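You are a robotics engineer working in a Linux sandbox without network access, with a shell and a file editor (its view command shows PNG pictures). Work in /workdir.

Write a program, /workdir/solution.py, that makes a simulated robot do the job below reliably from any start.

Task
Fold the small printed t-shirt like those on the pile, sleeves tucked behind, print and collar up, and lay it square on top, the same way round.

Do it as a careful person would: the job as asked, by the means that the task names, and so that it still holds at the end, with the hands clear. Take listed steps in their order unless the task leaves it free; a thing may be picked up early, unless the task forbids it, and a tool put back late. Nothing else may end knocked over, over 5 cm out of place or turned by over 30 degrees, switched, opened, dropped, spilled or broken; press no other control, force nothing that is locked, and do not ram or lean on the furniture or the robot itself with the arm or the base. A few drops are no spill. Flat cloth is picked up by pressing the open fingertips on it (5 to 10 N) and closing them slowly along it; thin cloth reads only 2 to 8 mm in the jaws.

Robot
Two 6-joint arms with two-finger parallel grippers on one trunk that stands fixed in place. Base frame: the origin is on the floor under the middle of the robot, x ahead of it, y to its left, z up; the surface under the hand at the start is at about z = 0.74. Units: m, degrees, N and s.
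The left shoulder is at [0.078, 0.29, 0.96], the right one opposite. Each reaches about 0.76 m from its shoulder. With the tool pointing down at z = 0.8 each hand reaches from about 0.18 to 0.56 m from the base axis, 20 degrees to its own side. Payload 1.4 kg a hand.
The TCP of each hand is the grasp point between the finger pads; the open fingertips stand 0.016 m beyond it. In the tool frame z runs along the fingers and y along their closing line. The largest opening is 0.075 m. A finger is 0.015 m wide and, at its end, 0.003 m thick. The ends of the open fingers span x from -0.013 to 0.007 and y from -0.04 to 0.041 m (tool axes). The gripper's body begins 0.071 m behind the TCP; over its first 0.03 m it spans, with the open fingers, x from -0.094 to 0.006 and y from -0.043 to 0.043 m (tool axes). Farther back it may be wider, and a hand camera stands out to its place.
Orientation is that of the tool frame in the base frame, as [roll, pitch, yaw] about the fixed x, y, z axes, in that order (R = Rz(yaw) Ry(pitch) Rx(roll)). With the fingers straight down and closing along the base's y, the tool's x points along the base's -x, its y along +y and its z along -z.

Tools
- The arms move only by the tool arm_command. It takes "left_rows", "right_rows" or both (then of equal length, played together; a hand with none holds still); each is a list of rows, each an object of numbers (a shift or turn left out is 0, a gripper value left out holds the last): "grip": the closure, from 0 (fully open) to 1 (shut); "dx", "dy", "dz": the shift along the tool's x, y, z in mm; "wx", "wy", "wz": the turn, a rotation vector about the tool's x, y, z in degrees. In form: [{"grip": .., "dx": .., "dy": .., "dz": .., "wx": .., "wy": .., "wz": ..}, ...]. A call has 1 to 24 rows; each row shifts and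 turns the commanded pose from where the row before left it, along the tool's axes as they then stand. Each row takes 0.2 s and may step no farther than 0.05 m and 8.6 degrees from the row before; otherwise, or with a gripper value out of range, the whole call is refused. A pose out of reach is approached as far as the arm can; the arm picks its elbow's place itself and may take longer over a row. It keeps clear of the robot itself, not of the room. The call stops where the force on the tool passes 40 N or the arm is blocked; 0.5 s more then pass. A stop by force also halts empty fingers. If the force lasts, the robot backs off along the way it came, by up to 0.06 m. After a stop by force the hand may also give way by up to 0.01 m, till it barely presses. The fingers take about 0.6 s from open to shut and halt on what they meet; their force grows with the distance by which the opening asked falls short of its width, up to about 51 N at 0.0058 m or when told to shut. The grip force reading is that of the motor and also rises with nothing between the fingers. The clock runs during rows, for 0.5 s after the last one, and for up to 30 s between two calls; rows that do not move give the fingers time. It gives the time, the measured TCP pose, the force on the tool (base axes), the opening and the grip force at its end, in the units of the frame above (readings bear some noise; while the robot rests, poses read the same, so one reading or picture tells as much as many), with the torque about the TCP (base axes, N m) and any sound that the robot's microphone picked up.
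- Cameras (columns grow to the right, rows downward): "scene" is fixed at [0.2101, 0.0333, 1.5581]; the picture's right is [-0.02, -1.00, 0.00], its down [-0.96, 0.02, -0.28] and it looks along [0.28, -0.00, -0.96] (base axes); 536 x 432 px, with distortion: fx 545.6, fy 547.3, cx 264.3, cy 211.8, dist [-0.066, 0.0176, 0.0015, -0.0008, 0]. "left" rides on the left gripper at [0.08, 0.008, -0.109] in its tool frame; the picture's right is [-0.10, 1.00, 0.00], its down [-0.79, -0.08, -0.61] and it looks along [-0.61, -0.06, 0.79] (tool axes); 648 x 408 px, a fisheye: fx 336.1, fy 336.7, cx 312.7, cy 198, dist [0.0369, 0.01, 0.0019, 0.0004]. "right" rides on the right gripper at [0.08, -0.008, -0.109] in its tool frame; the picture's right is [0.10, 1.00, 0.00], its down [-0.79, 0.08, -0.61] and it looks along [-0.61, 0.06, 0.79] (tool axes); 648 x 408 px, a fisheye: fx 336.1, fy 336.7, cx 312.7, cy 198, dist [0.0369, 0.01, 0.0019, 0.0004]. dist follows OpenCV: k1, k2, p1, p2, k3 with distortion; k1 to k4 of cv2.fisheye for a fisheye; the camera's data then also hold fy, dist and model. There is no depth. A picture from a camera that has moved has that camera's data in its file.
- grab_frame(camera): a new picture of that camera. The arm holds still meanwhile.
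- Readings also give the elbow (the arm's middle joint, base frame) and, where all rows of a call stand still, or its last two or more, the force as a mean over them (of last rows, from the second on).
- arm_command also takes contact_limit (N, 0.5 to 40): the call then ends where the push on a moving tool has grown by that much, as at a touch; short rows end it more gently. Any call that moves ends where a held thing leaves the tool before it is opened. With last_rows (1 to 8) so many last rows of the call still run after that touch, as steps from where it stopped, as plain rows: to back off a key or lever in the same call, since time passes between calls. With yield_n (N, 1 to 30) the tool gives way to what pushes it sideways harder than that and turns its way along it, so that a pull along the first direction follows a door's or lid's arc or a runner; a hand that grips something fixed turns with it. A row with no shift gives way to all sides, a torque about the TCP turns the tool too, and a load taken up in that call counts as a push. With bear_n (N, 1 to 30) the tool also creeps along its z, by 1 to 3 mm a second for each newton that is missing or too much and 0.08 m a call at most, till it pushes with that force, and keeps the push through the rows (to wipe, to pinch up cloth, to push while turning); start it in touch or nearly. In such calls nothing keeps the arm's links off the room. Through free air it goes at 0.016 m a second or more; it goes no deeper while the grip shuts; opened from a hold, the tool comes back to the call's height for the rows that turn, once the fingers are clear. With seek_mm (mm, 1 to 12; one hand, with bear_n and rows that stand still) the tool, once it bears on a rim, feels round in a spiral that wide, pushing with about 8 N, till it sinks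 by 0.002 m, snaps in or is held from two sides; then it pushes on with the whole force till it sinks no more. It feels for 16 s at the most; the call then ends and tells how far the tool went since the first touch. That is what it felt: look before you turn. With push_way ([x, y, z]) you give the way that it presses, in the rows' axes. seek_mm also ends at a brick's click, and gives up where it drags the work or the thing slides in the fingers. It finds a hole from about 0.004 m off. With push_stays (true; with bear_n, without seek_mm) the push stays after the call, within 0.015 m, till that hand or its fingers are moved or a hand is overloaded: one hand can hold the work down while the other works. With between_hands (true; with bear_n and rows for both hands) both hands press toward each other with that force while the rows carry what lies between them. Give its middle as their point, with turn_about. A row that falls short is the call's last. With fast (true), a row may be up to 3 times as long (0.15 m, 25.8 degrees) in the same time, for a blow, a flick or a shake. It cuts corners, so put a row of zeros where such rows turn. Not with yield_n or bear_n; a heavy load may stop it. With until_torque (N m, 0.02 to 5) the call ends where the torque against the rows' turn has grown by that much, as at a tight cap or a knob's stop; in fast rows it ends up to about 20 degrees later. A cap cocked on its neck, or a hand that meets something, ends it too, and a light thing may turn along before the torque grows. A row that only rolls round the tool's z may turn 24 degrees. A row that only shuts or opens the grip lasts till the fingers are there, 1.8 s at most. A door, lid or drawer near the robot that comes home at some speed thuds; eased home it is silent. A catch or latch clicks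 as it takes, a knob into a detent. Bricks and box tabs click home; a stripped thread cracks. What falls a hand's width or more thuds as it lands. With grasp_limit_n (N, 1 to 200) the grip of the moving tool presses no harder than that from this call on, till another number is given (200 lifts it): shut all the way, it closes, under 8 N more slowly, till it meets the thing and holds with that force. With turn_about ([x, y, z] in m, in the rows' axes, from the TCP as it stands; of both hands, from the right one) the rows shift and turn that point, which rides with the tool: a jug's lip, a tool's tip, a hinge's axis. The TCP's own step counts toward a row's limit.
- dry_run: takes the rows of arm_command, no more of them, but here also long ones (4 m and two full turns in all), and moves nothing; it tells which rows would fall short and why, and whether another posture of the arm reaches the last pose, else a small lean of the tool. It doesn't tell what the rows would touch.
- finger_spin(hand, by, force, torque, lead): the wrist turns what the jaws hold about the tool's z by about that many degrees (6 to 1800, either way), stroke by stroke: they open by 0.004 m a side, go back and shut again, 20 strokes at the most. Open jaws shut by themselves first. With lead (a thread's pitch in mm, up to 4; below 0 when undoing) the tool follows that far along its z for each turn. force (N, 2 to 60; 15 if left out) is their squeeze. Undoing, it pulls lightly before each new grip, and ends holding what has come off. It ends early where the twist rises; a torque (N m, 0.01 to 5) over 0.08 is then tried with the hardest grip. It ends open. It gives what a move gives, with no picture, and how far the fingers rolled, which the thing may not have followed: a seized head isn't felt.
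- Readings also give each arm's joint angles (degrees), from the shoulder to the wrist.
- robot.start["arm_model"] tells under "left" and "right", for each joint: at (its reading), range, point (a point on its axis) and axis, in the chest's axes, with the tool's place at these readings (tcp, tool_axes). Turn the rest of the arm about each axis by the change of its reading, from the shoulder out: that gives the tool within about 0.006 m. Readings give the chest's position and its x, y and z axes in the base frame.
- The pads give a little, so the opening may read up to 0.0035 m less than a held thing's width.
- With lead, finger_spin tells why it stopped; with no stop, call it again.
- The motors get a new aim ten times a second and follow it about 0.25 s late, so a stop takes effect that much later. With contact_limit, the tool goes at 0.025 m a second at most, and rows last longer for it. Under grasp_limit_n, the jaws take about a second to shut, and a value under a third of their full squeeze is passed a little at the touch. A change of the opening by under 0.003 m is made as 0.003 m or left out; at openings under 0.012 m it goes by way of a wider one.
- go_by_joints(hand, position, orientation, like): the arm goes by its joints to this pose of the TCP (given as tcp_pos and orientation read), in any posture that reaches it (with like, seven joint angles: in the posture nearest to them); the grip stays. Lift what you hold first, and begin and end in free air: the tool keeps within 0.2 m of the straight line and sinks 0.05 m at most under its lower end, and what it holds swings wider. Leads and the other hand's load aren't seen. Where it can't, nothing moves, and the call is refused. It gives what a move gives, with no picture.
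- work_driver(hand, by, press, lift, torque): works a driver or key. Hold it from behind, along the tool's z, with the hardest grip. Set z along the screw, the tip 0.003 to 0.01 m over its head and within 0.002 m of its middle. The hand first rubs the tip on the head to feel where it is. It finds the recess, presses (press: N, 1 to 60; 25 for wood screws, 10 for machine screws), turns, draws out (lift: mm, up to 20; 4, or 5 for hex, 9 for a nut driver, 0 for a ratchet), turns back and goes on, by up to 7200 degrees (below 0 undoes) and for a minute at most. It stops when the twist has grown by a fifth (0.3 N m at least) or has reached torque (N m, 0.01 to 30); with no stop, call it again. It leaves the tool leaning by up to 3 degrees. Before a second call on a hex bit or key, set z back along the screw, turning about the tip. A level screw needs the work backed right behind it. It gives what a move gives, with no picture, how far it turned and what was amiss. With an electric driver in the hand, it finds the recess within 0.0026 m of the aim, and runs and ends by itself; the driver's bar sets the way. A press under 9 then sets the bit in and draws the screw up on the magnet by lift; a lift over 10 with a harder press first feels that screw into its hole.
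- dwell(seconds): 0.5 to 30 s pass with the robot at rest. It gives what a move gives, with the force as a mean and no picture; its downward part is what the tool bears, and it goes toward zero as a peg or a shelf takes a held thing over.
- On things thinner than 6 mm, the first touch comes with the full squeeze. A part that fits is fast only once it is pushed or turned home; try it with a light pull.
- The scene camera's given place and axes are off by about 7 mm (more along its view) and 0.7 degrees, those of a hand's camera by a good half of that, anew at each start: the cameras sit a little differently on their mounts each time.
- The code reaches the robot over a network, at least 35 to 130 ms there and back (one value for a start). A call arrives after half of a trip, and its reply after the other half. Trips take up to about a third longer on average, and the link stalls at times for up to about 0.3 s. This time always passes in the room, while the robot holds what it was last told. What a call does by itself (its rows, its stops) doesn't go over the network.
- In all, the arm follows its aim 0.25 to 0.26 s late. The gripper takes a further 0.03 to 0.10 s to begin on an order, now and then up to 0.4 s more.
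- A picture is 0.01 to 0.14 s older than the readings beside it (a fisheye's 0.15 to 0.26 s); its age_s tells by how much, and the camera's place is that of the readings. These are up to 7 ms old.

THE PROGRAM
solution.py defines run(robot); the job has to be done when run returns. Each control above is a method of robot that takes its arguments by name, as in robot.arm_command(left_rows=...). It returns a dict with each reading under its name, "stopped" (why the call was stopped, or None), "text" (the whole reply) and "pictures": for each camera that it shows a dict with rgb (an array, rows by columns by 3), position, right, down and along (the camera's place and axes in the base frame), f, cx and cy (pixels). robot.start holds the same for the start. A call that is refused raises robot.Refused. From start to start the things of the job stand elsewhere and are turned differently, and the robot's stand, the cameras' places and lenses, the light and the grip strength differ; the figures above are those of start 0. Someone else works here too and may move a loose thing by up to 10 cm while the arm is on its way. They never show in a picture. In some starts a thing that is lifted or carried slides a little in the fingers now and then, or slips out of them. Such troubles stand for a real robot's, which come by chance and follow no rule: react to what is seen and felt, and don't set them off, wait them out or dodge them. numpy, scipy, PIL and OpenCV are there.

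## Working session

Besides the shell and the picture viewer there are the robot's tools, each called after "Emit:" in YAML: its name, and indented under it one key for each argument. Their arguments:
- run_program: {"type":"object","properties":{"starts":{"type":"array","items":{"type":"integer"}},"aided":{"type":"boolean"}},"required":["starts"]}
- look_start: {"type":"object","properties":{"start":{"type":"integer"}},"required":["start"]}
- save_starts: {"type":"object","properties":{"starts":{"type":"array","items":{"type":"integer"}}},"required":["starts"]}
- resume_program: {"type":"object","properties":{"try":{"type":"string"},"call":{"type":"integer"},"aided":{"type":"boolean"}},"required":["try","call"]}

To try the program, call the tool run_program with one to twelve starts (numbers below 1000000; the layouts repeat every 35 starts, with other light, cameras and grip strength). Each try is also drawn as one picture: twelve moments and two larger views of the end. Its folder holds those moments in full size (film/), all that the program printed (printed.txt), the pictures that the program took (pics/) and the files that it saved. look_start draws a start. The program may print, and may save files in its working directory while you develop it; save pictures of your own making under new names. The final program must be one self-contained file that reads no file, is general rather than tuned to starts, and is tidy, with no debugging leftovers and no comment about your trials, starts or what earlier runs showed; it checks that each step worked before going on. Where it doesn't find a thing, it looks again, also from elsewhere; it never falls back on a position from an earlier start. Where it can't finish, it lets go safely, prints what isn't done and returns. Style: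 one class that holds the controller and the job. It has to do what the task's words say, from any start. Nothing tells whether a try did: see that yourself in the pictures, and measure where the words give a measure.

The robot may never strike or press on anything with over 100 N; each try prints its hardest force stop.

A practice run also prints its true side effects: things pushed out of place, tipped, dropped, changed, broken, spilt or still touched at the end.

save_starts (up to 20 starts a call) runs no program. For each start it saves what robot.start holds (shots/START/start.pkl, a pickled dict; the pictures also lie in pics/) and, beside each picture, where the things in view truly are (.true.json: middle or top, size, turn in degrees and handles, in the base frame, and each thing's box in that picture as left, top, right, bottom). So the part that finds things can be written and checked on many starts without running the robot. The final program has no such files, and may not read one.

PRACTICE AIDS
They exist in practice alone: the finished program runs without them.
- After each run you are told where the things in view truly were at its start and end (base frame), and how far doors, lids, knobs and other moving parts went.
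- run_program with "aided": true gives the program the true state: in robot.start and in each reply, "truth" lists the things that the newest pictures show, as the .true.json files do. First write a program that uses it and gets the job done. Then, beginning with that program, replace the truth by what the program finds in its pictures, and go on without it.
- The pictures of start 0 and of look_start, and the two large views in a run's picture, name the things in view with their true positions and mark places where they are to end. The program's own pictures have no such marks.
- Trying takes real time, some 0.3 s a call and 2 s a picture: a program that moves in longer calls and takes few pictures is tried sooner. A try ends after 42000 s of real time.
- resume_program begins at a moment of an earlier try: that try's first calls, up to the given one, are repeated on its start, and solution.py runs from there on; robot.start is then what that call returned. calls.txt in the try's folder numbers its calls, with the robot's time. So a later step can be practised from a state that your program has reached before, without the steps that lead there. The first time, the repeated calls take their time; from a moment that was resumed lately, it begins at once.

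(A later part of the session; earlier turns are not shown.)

```bash
cd /workdir && python3 dev/pin.py 40; python3 dev/ev2.py 40 all | awk '{k=$1; if(k!=p){if(p)print l; print}; p=k; l=$0} END{print l}'
```

```text
40 576 L16 fr 4.7/5.9                    [185, 182, 177, 175, 170, 165]       top 45 neck (93 5 8) hem (49 4 5) (79 -50 17)
40 534 L 9 fr 4.8/5.8                    [177, 176, 175, 176, 168, 166]       top 39 neck (93 -2 2) hem (74 23 6) (65 -41 17)
40 531 L 6 fr 5.3/4.5                    [186, 182, 180, 173, 170, 165]       top 43 neck (93 -3 8) hem (46 14 12) (54 -52 7)
40 579 L19 fr 5.5/5.5 5.3/5.5            [178, 175, 175, 175, 170, 169]       top 47 neck (82 9 6) hem (66 0 8) (79 -54 9)
40 592 L32 fr 5.6/5.0 5.3/4.2            [183, 180, 179, 175, 167, 161]       top 38 neck (81 22 2) hem (71 37 10) (73 -70 9)
40 590 L30 fr 6.0/5.0                    [174, 171, 173, 172, 168, 170]       top 41 neck (94 -14 2) hem (48 32 10) (70 -62 13)
40 583 L23 FL 4.6/5.3                    [183, 176, 173, 170, 166, 162]       top 45 neck (94 14 2) hem (81 74 8) (80 -21 9)
40 568 L 8 FL 5.0/4.6                    [181, 177, 173, 171, 166, 162]       top 45 neck (111 6 6) hem (78 31 11) (80 -9 11)
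40 570 L10 FL 5.1/5.5 5.1/4.7            [184, 183, 180, 178, 174, 173]       top 43 neck (78 -1 2) hem (83 49 4) (59 -2 8)
40 580 L20 FL 5.1/5.1                    [171, 169, 169, 170, 166, 165]       top 43 neck (110 7 2) hem (81 28 17) (84 -55 11)
40 585 L25 FL 5.5/5.5                    [181, 179, 179, 178, 175, 172]       top 40 neck (94 4 2) hem (78 20 6) (74 -42 18)
40 574 L14 FL 5.7/5.0                    [179, 176, 170, 166, 162, 173]       top 44 neck (103 12 2) hem (53 31 10) (47 -7 16)
531 0 off   -6 top 44 mid [-20, 0] neck [94, -3] 8 corners [[-110, -80], [-105, 88], [68, -96], [95, 86]] hem [[46, 14], [55, -52]] [13, 7]
531 4 off    9 top 34 mid [-18, 1] neck [98, 0] 2 corners [[-115, -81], [-104, 90], [73, -97], [100, 90]] hem [[54, 17], [53, -52]] [7, 2]
534 0 off   -5 top 40 mid [-13, 2] neck [94, -3] 2 corners [[-106, 91], [-104, -81], [88, -85], [98, 96]] hem [[74, 23], [66, -42]] [6, 18]
534 3 off   -9 top 37 mid [-12, 2] neck [100, -1] 2 corners [[-110, -82], [-105, 91], [86, -91], [99, 97]] hem [[75, 24], [69, -46]] [5, 12]
568 0 off    4 top 46 mid [-2, 6] neck [111, 6] 6 corners [[-96, -81], [-89, 84], [88, 110], [103, -91]] hem [[79, 32], [81, -9]] [12, 12]
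568 4 off    3 top 39 mid [-3, 5] neck [115, 7] 7 corners [[-101, -85], [-96, 82], [86, 110], [100, -96]] hem [[80, 34], [81, -12]] [7, 10]
570 0 off    0 top 44 mid [-17, -1] neck [78, -2] 2 corners [[-112, -81], [-105, 82], [77, -109], [85, 86]] hem [[84, 49], [59, -3]] [4, 8]
570 4 off   15 top 36 mid [-17, 2] neck [89, 11] 2 corners [[-115, 82], [-110, -86], [81, 99], [83, -101]] hem [[84, 57], [58, -1]] [4, 2]
574 0 off   12 top 45 mid [-14, 1] neck [104, 12] 2 corners [[-107, -80], [-92, 80], [98, -93], [114, 66]] hem [[54, 32], [48, -7]] [10, 17]
574 4 off   10 top 37 mid [-15, -1] neck [106, 5] 2 corners [[-109, -85], [-98, 79], [73, 109], [95, -101]] hem [[54, 31], [47, -11]] [6, 11]
576 0 off    9 top 46 mid [-12, 0] neck [93, 6] 8 corners [[-101, -80], [-97, 87], [88, -84], [91, 102]] hem [[50, 5], [80, -50]] [5, 18]
576 5 off    0 top 38 mid [-9, -3] neck [103, -10] 4 corners [[-106, -82], [-94, 90], [85, -103], [100, 100]] hem [[52, 3], [82, -70]] [4, 9]
579 0 off    6 top 48 mid [-15, 0] neck [83, 9] 6 corners [[-110, 83], [-99, -82], [73, -88], [81, 102]] hem [[67, -1], [80, -54]] [8, 9]
579 5 off    4 top 35 mid [-10, -3] neck [92, 2] 2 corners [[-107, 84], [-100, -87], [80, -96], [89, 99]] hem [[68, 0], [81, -71]] [2, 7]
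580 0 off    5 top 44 mid [0, -2] neck [111, 8] 2 corners [[-92, 78], [-91, -76], [98, -100], [99, 94]] hem [[81, 29], [84, -55]] [18, 12]
580 4 off   16 top 34 mid [2, -2] neck [115, 12] 1 corners [[-95, 80], [-90, -83], [97, 98], [102, -98]] hem [[85, 31], [90, -59]] [10, 6]
583 0 off    8 top 46 mid [-11, 7] neck [95, 15] 2 corners [[-107, 79], [-99, -84], [92, -85], [94, 87]] hem [[82, 74], [80, -21]] [8, 9]
583 4 off   -3 top 33 mid [-8, -1] neck [106, -9] 2 corners [[-109, 79], [-104, -87], [77, 101], [87, -107]] hem [[83, 80], [82, -38]] [4, 8]
585 0 off    0 top 41 mid [-11, -2] neck [95, 4] 2 corners [[-104, -84], [-101, 84], [92, 91], [96, -93]] hem [[78, 21], [75, -42]] [6, 19]
585 4 off   20 top 34 mid [-10, 2] neck [101, 16] 2 corners [[-107, -82], [-105, 86], [89, -99], [90, 105]] hem [[81, 25], [75, -44]] [6, 10]
590 0 off  -21 top 42 mid [-15, 0] neck [94, -14] 2 corners [[-118, -76], [-103, 79], [80, -91], [98, 88]] hem [[48, 32], [70, -63]] [11, 14]
590 3 off  -11 top 34 mid [-13, 1] neck [102, -9] 2 corners [[-109, -85], [-107, 80], [96, 100], [110, -64]] hem [[54, 36], [74, -67]] [6, 3]
592 0 off   20 top 39 mid [-15, 6] neck [81, 23] 2 corners [[-107, -78], [-106, 91], [78, 111], [85, -77]] hem [[71, 37], [73, -71]] [10, 9]
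592 2 off   10 top 33 mid [-15, 2] neck [91, 11] 4 corners [[-111, 87], [-110, -79], [80, -93], [83, 99]] hem [[71, 36], [74, -87]] [6, 9]
```

View /workdir/dev/sheet.png

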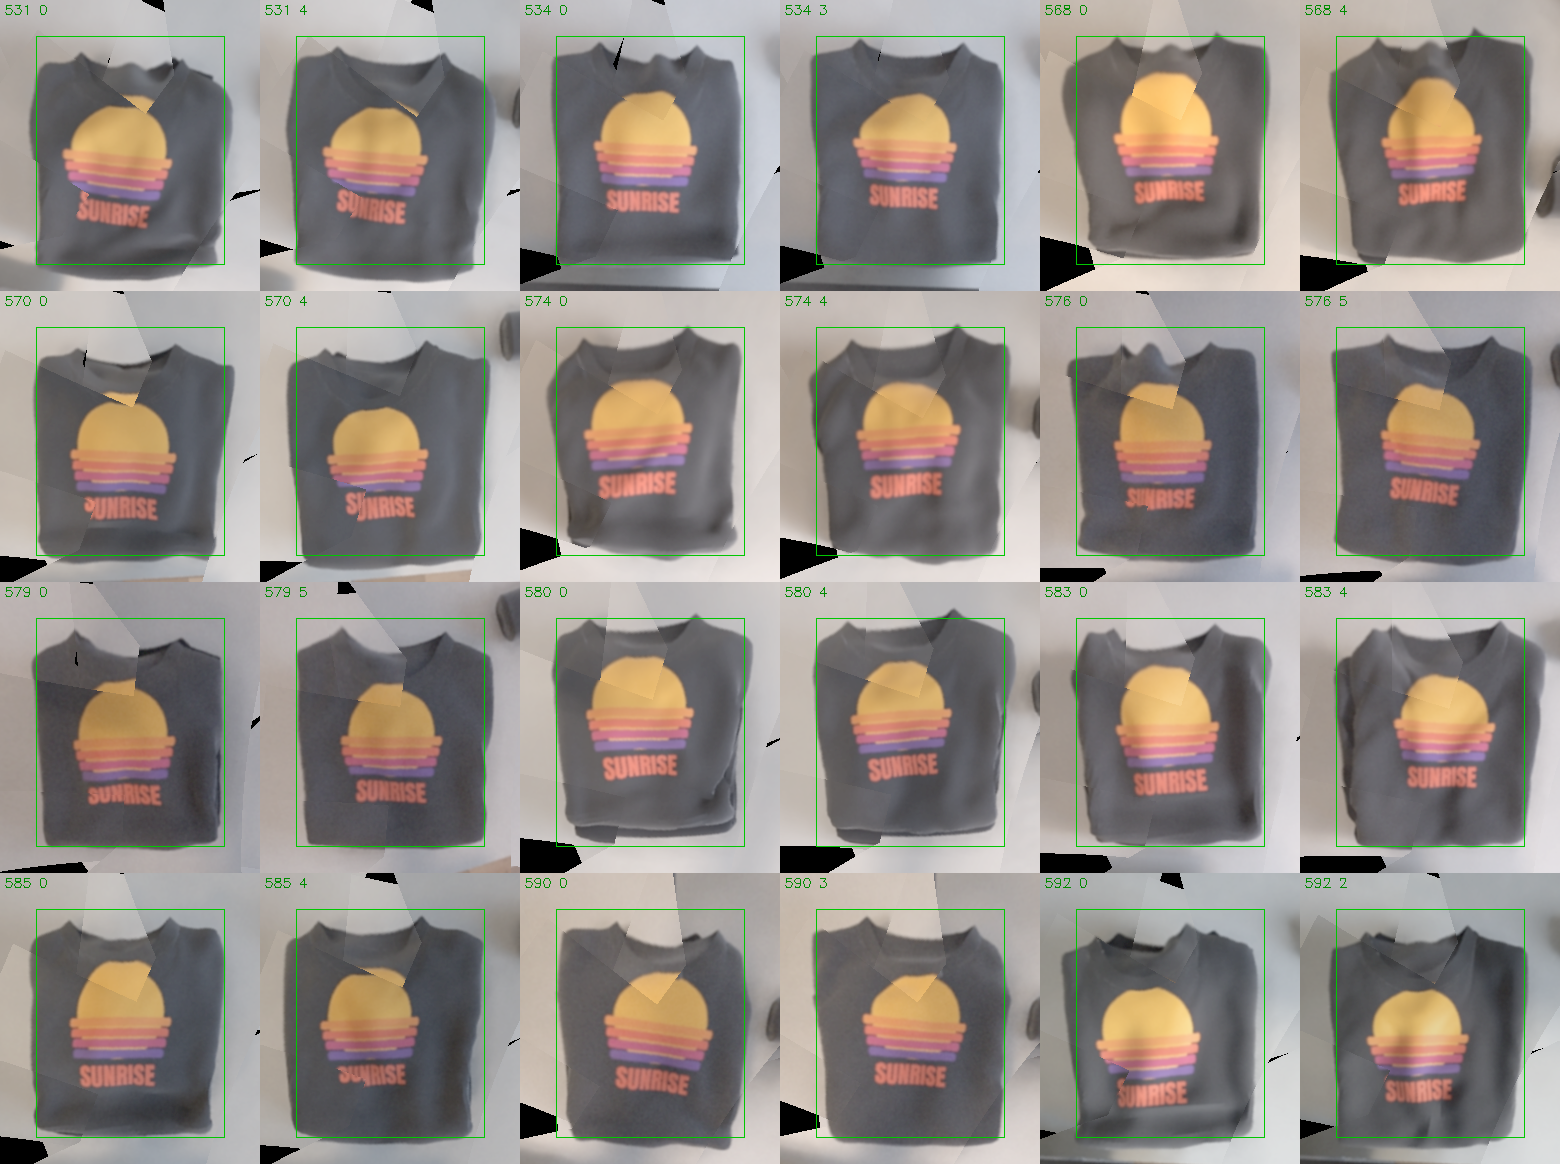

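```bash
cd /workdir && cat dev/ev2.py; cat dev/fin2.py; cat dev/raw.py; head -3 dev/ends.txt
```

```text
# ev2.py run [starts]: each look at the top with its truth; mosaics of first, all strokes and last
exec(open('/workdir/dev/vw.py').read())
ims=[]; MODE=sys.argv[3] if len(sys.argv)>3 else 'ends'
for n,d in tries(*sys.argv[1:3]):
    V=[v for v in views(d)]; k0=max(i for i,v in enumerate(V) if v['tag']=='cloth_near'); V=[v for v in V[k0+1:] if v['tag']=='views_of']
    ins=[eval(x) for x in re.findall(r'>> inspect (\[.*?\])',open(d+'/log.txt').read())]; row=[]
    for k in range(0,len(V),3):
        G=V[k:k+3]; T=[t for v in G for t in v['truth']]; t=[x for x in T if x['name'].startswith('small')][-1]; P=[x for x in T if x['name'].startswith('folded') and x['centre'][2]>0.785][-1]
        F=np.r_[P['centre'][:2],P['yaw']+90]; L=lambda p:np.round(1000*local(F,np.array(p))).astype(int).tolist()
        print(n,k//3,'off %4d'%(1000*ins[k//3][4]),'top',round(1000*(t['top_z']-0.802)),'mid',L(t['centre']),'neck',L(t['neck']),round(1000*(t['neck'][2]-0.802)),'corners',sorted(L(t['corners'])),'hem',L(t['own_corners'][:2]),[round(1000*(c[2]-0.802)) for c in t['own_corners'][:2]])
        W=[tv(pix(v),F,0.815,np.arange(0.15,-0.14,-0.001),np.arange(0.13,-0.13,-0.001)) for v in G]; m=W[2]
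        for o in W[1],W[0]: m=np.where(np.isnan(m),o,m)
        o=show(m,f'{n} {k//3}'); cv2.rectangle(o,(130-94,150-114),(130+94,150+114),(0,200,0),1); row.append(o)
    ims+=[row[0],row[-1]] if MODE=='ends' else (row+[row[0]*0]*7)[:7]
grid(ims,6 if MODE=='ends' else 7)
# fin.py run: measures the packets of a final-build run from its last three hand pictures
exec(open('/workdir/dev/vw.py').read())
def load(f):
    p=json.load(open(f)); p.update({k:np.array(p[k],float) for k in('position','right','down','along')})
    p['rgb']=cv2.imread(f[:-4]+'png')[...,::-1].copy(); p['smooth']=cv2.GaussianBlur(p['rgb'].astype('f4'),(0,0),0.9); p['name']='scene'; return p
ims=[]
for row in np.loadtxt('/workdir/dev/ends.txt'):
    if str(int(row[0])) not in sys.argv[1].split(','): continue
    n=int(row[1]); d=f'/workdir/runs/{int(row[0]):03d}_start{n}'; F0,F=row[2:5]+[0,0,90],row[5:8]+[0,0,90]
    fs=sorted(f for f in glob.glob(d+'/pics/*_right.json') if '/000_' not in f); P=[load(f) for f in fs]
    us,vs=np.arange(0.165,-0.165,-0.001),np.arange(0.155,-0.155,-0.001); T=[]; ok=[]
    for p in P[-3:]:
        ref=min([q for q in P[7:13] if nearest_print(top_view(q,0.802),F0)],key=lambda q:np.linalg.norm(q['position']-p['position'])+0.2*np.linalg.norm(q['right']-p['right']))
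        s=ShirtFolder(Stub(n)); s.doubt[SCENE,SCENE]=np.diag([0.008]*3+[0.06]*3)**2
        m=nearest_print(top_view(ref,0.802),F0)
        a,b=np.r_[m[0][:2],0.802]-ref['position'],np.r_[F0[:2],0.802]-ref['position']
        s.errors[3:6]=np.cross(a/np.linalg.norm(a),b/np.linalg.norm(b))
        s.expect(F0,0.7915,[0.001,0.001,0.4,0.001]); ok.append(s.align(ref,FOLDED_HALF,thick=True))
        T.append((s.corrected(p)))
    V=[tv(p,F,0.815,us,vs) for p in T]
    Q=[v*GREY/np.nanpercentile(v[np.isfinite(v[...,0])],90,axis=0) for v in V]
    light=np.fmax.reduce(Q).max(-1); core=np.zeros(light.shape,bool); core[100:230,100:210]=1
    lev=np.percentile(light[core&np.isfinite(light)],15); m=ndimage.binary_fill_holes(ndimage.binary_opening(light<0.8*lev+0.19*GREY,iterations=2)|core|(np.nan_to_num(Q[2].max(-1)-Q[2].min(-1))>60)); m&=ndimage.binary_dilation(ndimage.binary_opening(m,np.ones((61,61))),np.ones((31,31)))
    lab,_=ndimage.label(m); m=lab==lab[165,155]; i,j=np.nonzero(m); u,v=1000*us[i],1000*vs[j]
    wid=[np.ptp(v[np.abs(u-k)<3]) for k in(-85,-40,0,40,70)]
    print(n,ok,'u %d..%d v %d..%d'%(u.min(),u.max(),v.min(),v.max()),'size %d x %d'%(np.ptp(u),np.ptp(v)),'widths',np.round(wid),'true middle',(1000*local(F,row[8:11])).round(),'neck',(1000*local(F,row[11:14])).round(),'pile moved %d'%(1000*np.linalg.norm(F[:2]-F0[:2])))
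    t=V[2].copy()
    for o in V[1],V[0]: t=np.where(np.isnan(t),o,t)
    o=show(t,str(n)); cv2.rectangle(o,(155-94,165-114),(155+94,165+114),(0,200,0),1); o[m&~ndimage.binary_erosion(m)]=(255,120,0)
    x,y=(1000*local(F,row[11:14])).astype(int); cv2.circle(o,(int(155-y),int(165-x)),3,(0,0,255),-1); ims.append(o)
grid(ims,4)
import sys,glob,cv2,numpy as np
rows=[]
for a in sys.argv[1:]:
    d=glob.glob(f'/workdir/runs/{a}')[0]
    fs=sorted(f for f in glob.glob(d+'/pics/*_right.png'))[-3:]
    ims=[]
    for f in fs:
        im=cv2.imread(f)[20:380,130:520]
        im=(255*(im/255.)**0.5).astype('u1')
        im=cv2.resize(im,None,fx=1.25,fy=1.25,interpolation=cv2.INTER_CUBIC)
        cv2.putText(im,a[-3:],(5,20),0,0.7,(0,160,0),2); ims.append(im)
    rows.append(np.hstack(ims))
cv2.imwrite('/workdir/dev/raw_sheet.png',np.vstack(rows))
30 500 0.35 -0.481 -94  0.35 -0.486 -96  0.342 -0.486 0.816  0.457 -0.487 0.804
30 501 0.34 -0.43 -92  0.342 -0.429 -93  0.327 -0.426 0.816  0.439 -0.422 0.807
30 502 0.345 -0.372 -77  0.345 -0.372 -77  0.33 -0.375 0.814  0.442 -0.343 0.804
```

```bash
cd /workdir && python3 dev/raw.py 040_start568 040_start583 040_start592 040_start531 && python3 dev/edg2.py 40 | head -70; cat dev/edg2.py
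```

```text
40 531 0 meas   90  -95 true   81 -100 off  -6 neck  -8 pile -2  1  gap   4  -4  views [  90 -134  115 -134  134  -89]
40 531 1 meas   92  -95 true   87  -97 off  -1 neck  -3 pile -2  1  gap   1  -2  views [  92 -134  113 -134  134  -89]
40 531 2 meas   90  -97 true   87  -99 off   1 neck  -3 pile -2  1  gap   2  -4  views [  93 -134  113 -134  134  -93]
40 534 0 meas   90  -83 true   90  -90 off  -5 neck  -8 pile -2  1  gap   4   7  views [  93 -134  126 -134  134  -80]
40 534 1 meas   88  -94 true   86  -99 off -13 neck -10 pile -2  1  gap   8  -5  views [  88 -134  128 -134  134  -93]
40 534 2 meas   93  -89 true   94  -93 off  -3 neck  -5 pile -2  1  gap   0   2  views [  93 -134  128 -134  134  -86]
40 534 3 meas   91  -91 true   90  -96 off  -8 neck  -7 pile -2  1  gap   4  -1  views [  91 -134  124 -134  134  -88]
40 568 0 meas  103  -92 true  110  -89 off   4 neck   6 pile  1  1  gap -11   2  views [ 105 -104  123 -134  134  -91]
40 568 1 meas  101  -96 true  108  -94 off   0 neck   3 pile  1  1  gap  -8  -3  views [ 101 -134  125 -134  133  -96]
40 568 2 meas   99  -94 true  110  -94 off   0 neck   7 pile  1  1  gap  -6  -1  views [ 101 -130  123 -134  131  -92]
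40 570 0 meas   84 -100 true   80 -114 off   0 neck  -7 pile -4  3  gap   8  -8  views [  86 -134  134 -134  134  -99]
40 570 1 meas   94  -97 true   95 -106 off  11 neck   5 pile -4  3  gap  -4   0  views [  95 -134  134 -134  134  -93]
40 570 2 meas   92  -97 true   94 -106 off  12 neck   5 pile -4  3  gap  -3   0  views [  95 -134  134 -134  134  -96]
40 574 0 meas   95  -86 true   62  -96 off  12 neck   8 pile -1  1  gap  -6  10  views [  99 -111  123 -134  134  -85]
40 574 1 meas   94  -97 true  101 -104 off   1 neck  -3 pile -1  1  gap  -1  -4  views [  95 -129  123 -134  134  -94]
40 574 2 meas   95  -95 true  104 -105 off   3 neck   0 pile -1  1  gap  -3  -1  views [  97 -133  125 -134  134  -92]
40 576 0 meas   96  -83 true   98  -87 off   9 neck   2 pile -2  2  gap  -6  12  views [  96 -134  134 -134  134  -83]
40 576 1 meas   88 -101 true   91 -104 off -10 neck -15 pile -2  2  gap   7 -11  views [  88 -134  134 -134  134  -97]
40 576 2 meas   92  -98 true   97 -101 off  -3 neck -12 pile -2  2  gap   1  -6  views [  92 -134  134 -134  134  -96]
40 576 3 meas   92  -99 true   96 -106 off  -6 neck -13 pile -2  2  gap   2  -8  views [  92 -134  134 -134  134  -96]
40 579 0 meas   96  -84 true  103  -87 off   5 neck  10 pile  1  1  gap  -4   9  views [  95 -134  134 -134  134  -83]
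40 579 1 meas   82 -101 true   90 -103 off -11 neck  -5 pile  1  1  gap  13 -11  views [  82 -134  134 -134  134  -99]
40 579 2 meas   91  -96 true   99  -95 off  -1 neck   1 pile  1  1  gap   1  -3  views [  91 -134  134 -134  134  -94]
40 579 3 meas   90  -96 true   98  -95 off   0 neck   1 pile  1  1  gap   2  -3  views [  90 -134  134 -134  134  -95]
40 580 0 meas   91  -96 true   90 -103 off   5 neck   4 pile -1  0  gap   0  -1  views [  92 -134  134 -134  133  -83]
40 580 1 meas   91  -96 true   86 -101 off   7 neck   7 pile -1  0  gap   0  -1  views [  93 -134  134 -134  127  -81]
40 580 2 meas   91  -99 true   87 -108 off   9 neck   8 pile -1  0  gap  -1  -3  views [  93 -134  134 -134  117  -93]
40 583 0 meas   97  -83 true   90  -82 off   8 neck  17 pile  4  0  gap  -7  12  views [  96 -134  134 -134  134  -78]
40 583 1 meas   93 -101 true  101 -103 off  -9 neck  -5 pile  4  0  gap   1 -11  views [  96 -134  134 -134  134  -99]
40 583 2 meas   93 -101 true  103  -96 off -11 neck  -6 pile  4  0  gap   3 -11  views [  96 -134  134 -134  134  -99]
40 585 0 meas   87  -93 true   82 -101 off   0 neck  -4 pile -7  1  gap   6   0  views [  91 -133  133 -134  134  -89]
40 585 1 meas   93  -93 true   94 -105 off   9 neck   5 pile -7  1  gap  -2   2  views [  95 -134  133 -134  134  -91]
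40 585 2 meas   92  -93 true   94 -107 off  11 neck   6 pile -7  1  gap  -3   3  views [  95 -134  133 -134  134  -91]
40 590 0 meas   87  -88 true   87  -91 off -21 neck -14 pile  0  0  gap  11  -1  views [  85 -123  110 -134    0    0]
40 590 1 meas   94  -85 true  101  -59 off  -9 neck  -4 pile  0  0  gap   1   4  views [  97 -129  112 -134  134  -73]
40 590 2 meas   91  -85 true   98  -66 off -10 neck -10 pile  0  0  gap   4   3  views [  95 -123  112 -134  134  -66]
40 590 3 meas   93  -87 true   98  -64 off -11 neck  -9 pile  0  0  gap   3   1  views [  96 -125  112 -134  134  -73]
40 592 0 meas   99  -86 true  105  -81 off  19 neck  17 pile -4  0  gap -12  12  views [ 100 -134  134 -134  134  -80]
40 592 1 meas   90  -97 true   92 -100 off   5 neck   4 pile -4  0  gap   0  -2  views [  91 -134  126 -134  134  -94]
40 592 2 meas   90  -96 true   93  -98 off   9 neck   5 pile -4  0  gap   0   0  views [  93 -134  126 -134  134  -94]
exec(open('/workdir/dev/vw.py').read())
import multiprocessing as mp
def one(a):
    run,n,d=a; out=[]
    V=views(d); k0=max(i for i,v in enumerate(V) if v['tag']=='cloth_near'); V=[v for v in V[k0+1:] if v['tag']=='views_of']; L=open(d+'/log.txt').read()
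    l=re.findall(r'>> find_pile (\[.*?\]) ([\d.]+)',L[:L.index('lay_on')])[-1]; s=ShirtFolder(Stub(n)); s.pile,s.top=np.array(eval(l[0])),float(l[1]); s.corrected=lambda p:p
    K=len(re.findall('>> inspect',L[:L.rindex('press_top')]))+1
    for k in range(K):
        G=V[3*k:3*k+3]; s.views_of=lambda *a:[pix(v) for v in G]; mark,pts=s.look_at_top(); u,v=1000*local(s.pile,pts).T; band=(u>43)&(u<87)
        T=[x for g in G for x in g['truth']]; t=[x for x in T if x['name'].startswith('small')][-1]; C=1000*local(s.pile,np.array(t['corners'])); C=C[C[:,0]>0]
        P=[x for x in T if x['name'].startswith('folded') and x['centre'][2]>0.785][-1]; pv=1000*local(s.pile,np.array(P['centre']))[1]
        per=[]
        for g in G:
            W=s.even_view(pix(g),s.top+FOLDED_THICKNESS,s.pile[:2]); W=np.where(np.isnan(W),0,W)
            uu,vv=1000*local(s.pile,GRID[dark_cloth(W,beyond_edges(s.pile,GRID)<-0.01,(GRID[...,0]>TABLE_EDGE+0.04)&(beyond_edges(s.pile,GRID)<0.04))]).T; b=(uu>43)&(uu<87); per+=[vv[b].max(initial=0),vv[b].min(initial=0)]
        out.append([int(run),n,k,v[band].max(),v[band].min(),C[:,1].max(),C[:,1].min(),1000*local(s.pile,place(mark,*COLLAR))[1],1000*local(s.pile,np.array(t['neck']))[1],pv,1000*(s.top-0.802),*per])
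    return out
if __name__=='__main__':
    with mp.Pool(2) as p: R=np.array(sum(p.map(one,[(r,n,d) for r in sys.argv[1:] for n,d in tries(r)]),[]))
    np.save('/tmp/edg2.npy',R)
    for r in R:
        g=[93-0.3*r[7]-r[3],93+0.3*r[7]+r[4]]
        print('%d %d %d meas %4d %4d true %4d %4d off %3d neck %3d pile %2d %2d  gap %3d %3d  views'%(*r[:11],*g),r[11:].round().astype(int))
```

View /workdir/dev/raw_sheet.png

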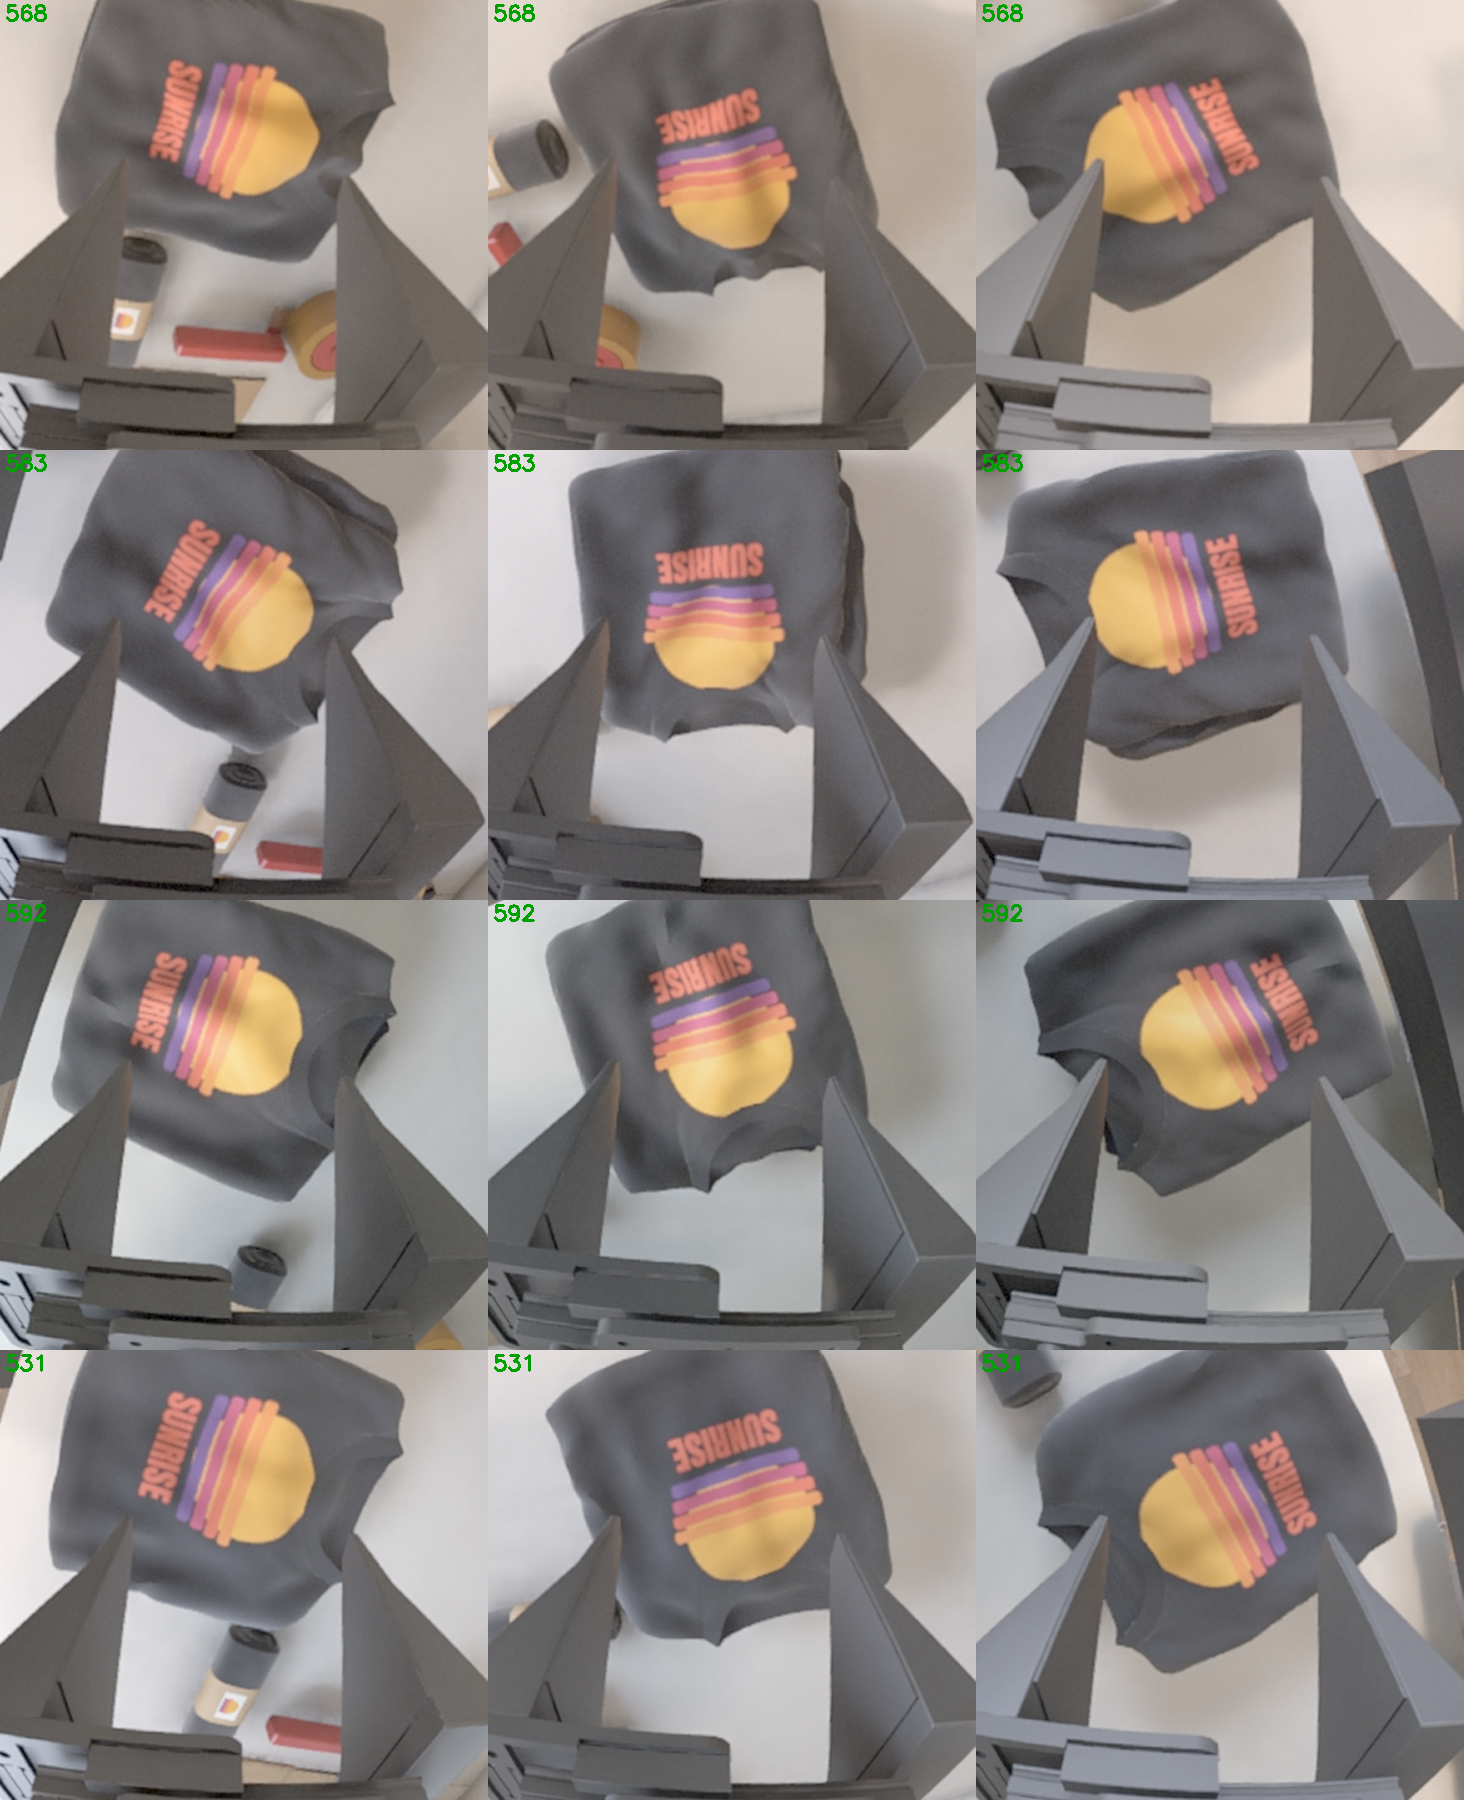

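```bash
cd /workdir && tail -c 200 src/b_arms.py | cat -A | tail -3; head -2 src/c_eyes.py; tail -2 src/c_eyes.py; head -2 src/d_job.py; tail -3 src/a_head.py | cut -c1-80; head -3 src/b_arms.py
echo >> src/b_arms.py
dev/build.sh final && cp -r src src_041 && awk 'length>120' solution.py | wc -l && python3 -m py_compile solution.py && grep -n -B2 -A1 '# ----' solution.py | cut -c1-100; python3 -m pyflakes solution.py 2>&1 | head; grep -n -i 'truth\|open(\|debug\|imwrite' solution.py; cp solution.py solution_041.py
```

```text
$
    def set_jaws(self, hands, opening, **options):$
        self.send([{hand: {'grip': 1 - opening / OPEN} for hand in hands}], **options)$
    # ---- The cameras ----

            frame, length = shifted(frame, hem, offset, heading_of([1, slope])), length - hem
        return frame, points, np.array([np.ptp(row) for row in rows])

    # ---- Finding things ----
    return (np.abs(local(frame, points)) - [FOLDED_LENGTH / 2, FOLDED_WIDTH / 2]


class ShirtFolder:
    """The controller of the two arms, what their cameras measure, and the job."""

0
287-        self.start_from_reading(SIDE)
288-
289:    # ---- The arms ----
290-
--
460-        self.send([{hand: {'grip': 1 - opening / OPEN} for hand in hands}], **options)
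461-
462:    # ---- The cameras ----
463-
--
607-        return frame, points, np.array([np.ptp(row) for row in rows])
608-
609:    # ---- Finding things ----
610-
--
723-        return found[0], GRID[dark_cloth(np.fmax.reduce(views), core, GRID[..., 0] > TABLE_EDGE 
724-
725:    # ---- Handling cloth ----
726-
--
939-        raise Trouble('the pile is out of reach')
940-
941:    # ---- The job ----
942-
python3.13: No module named pyflakes
```

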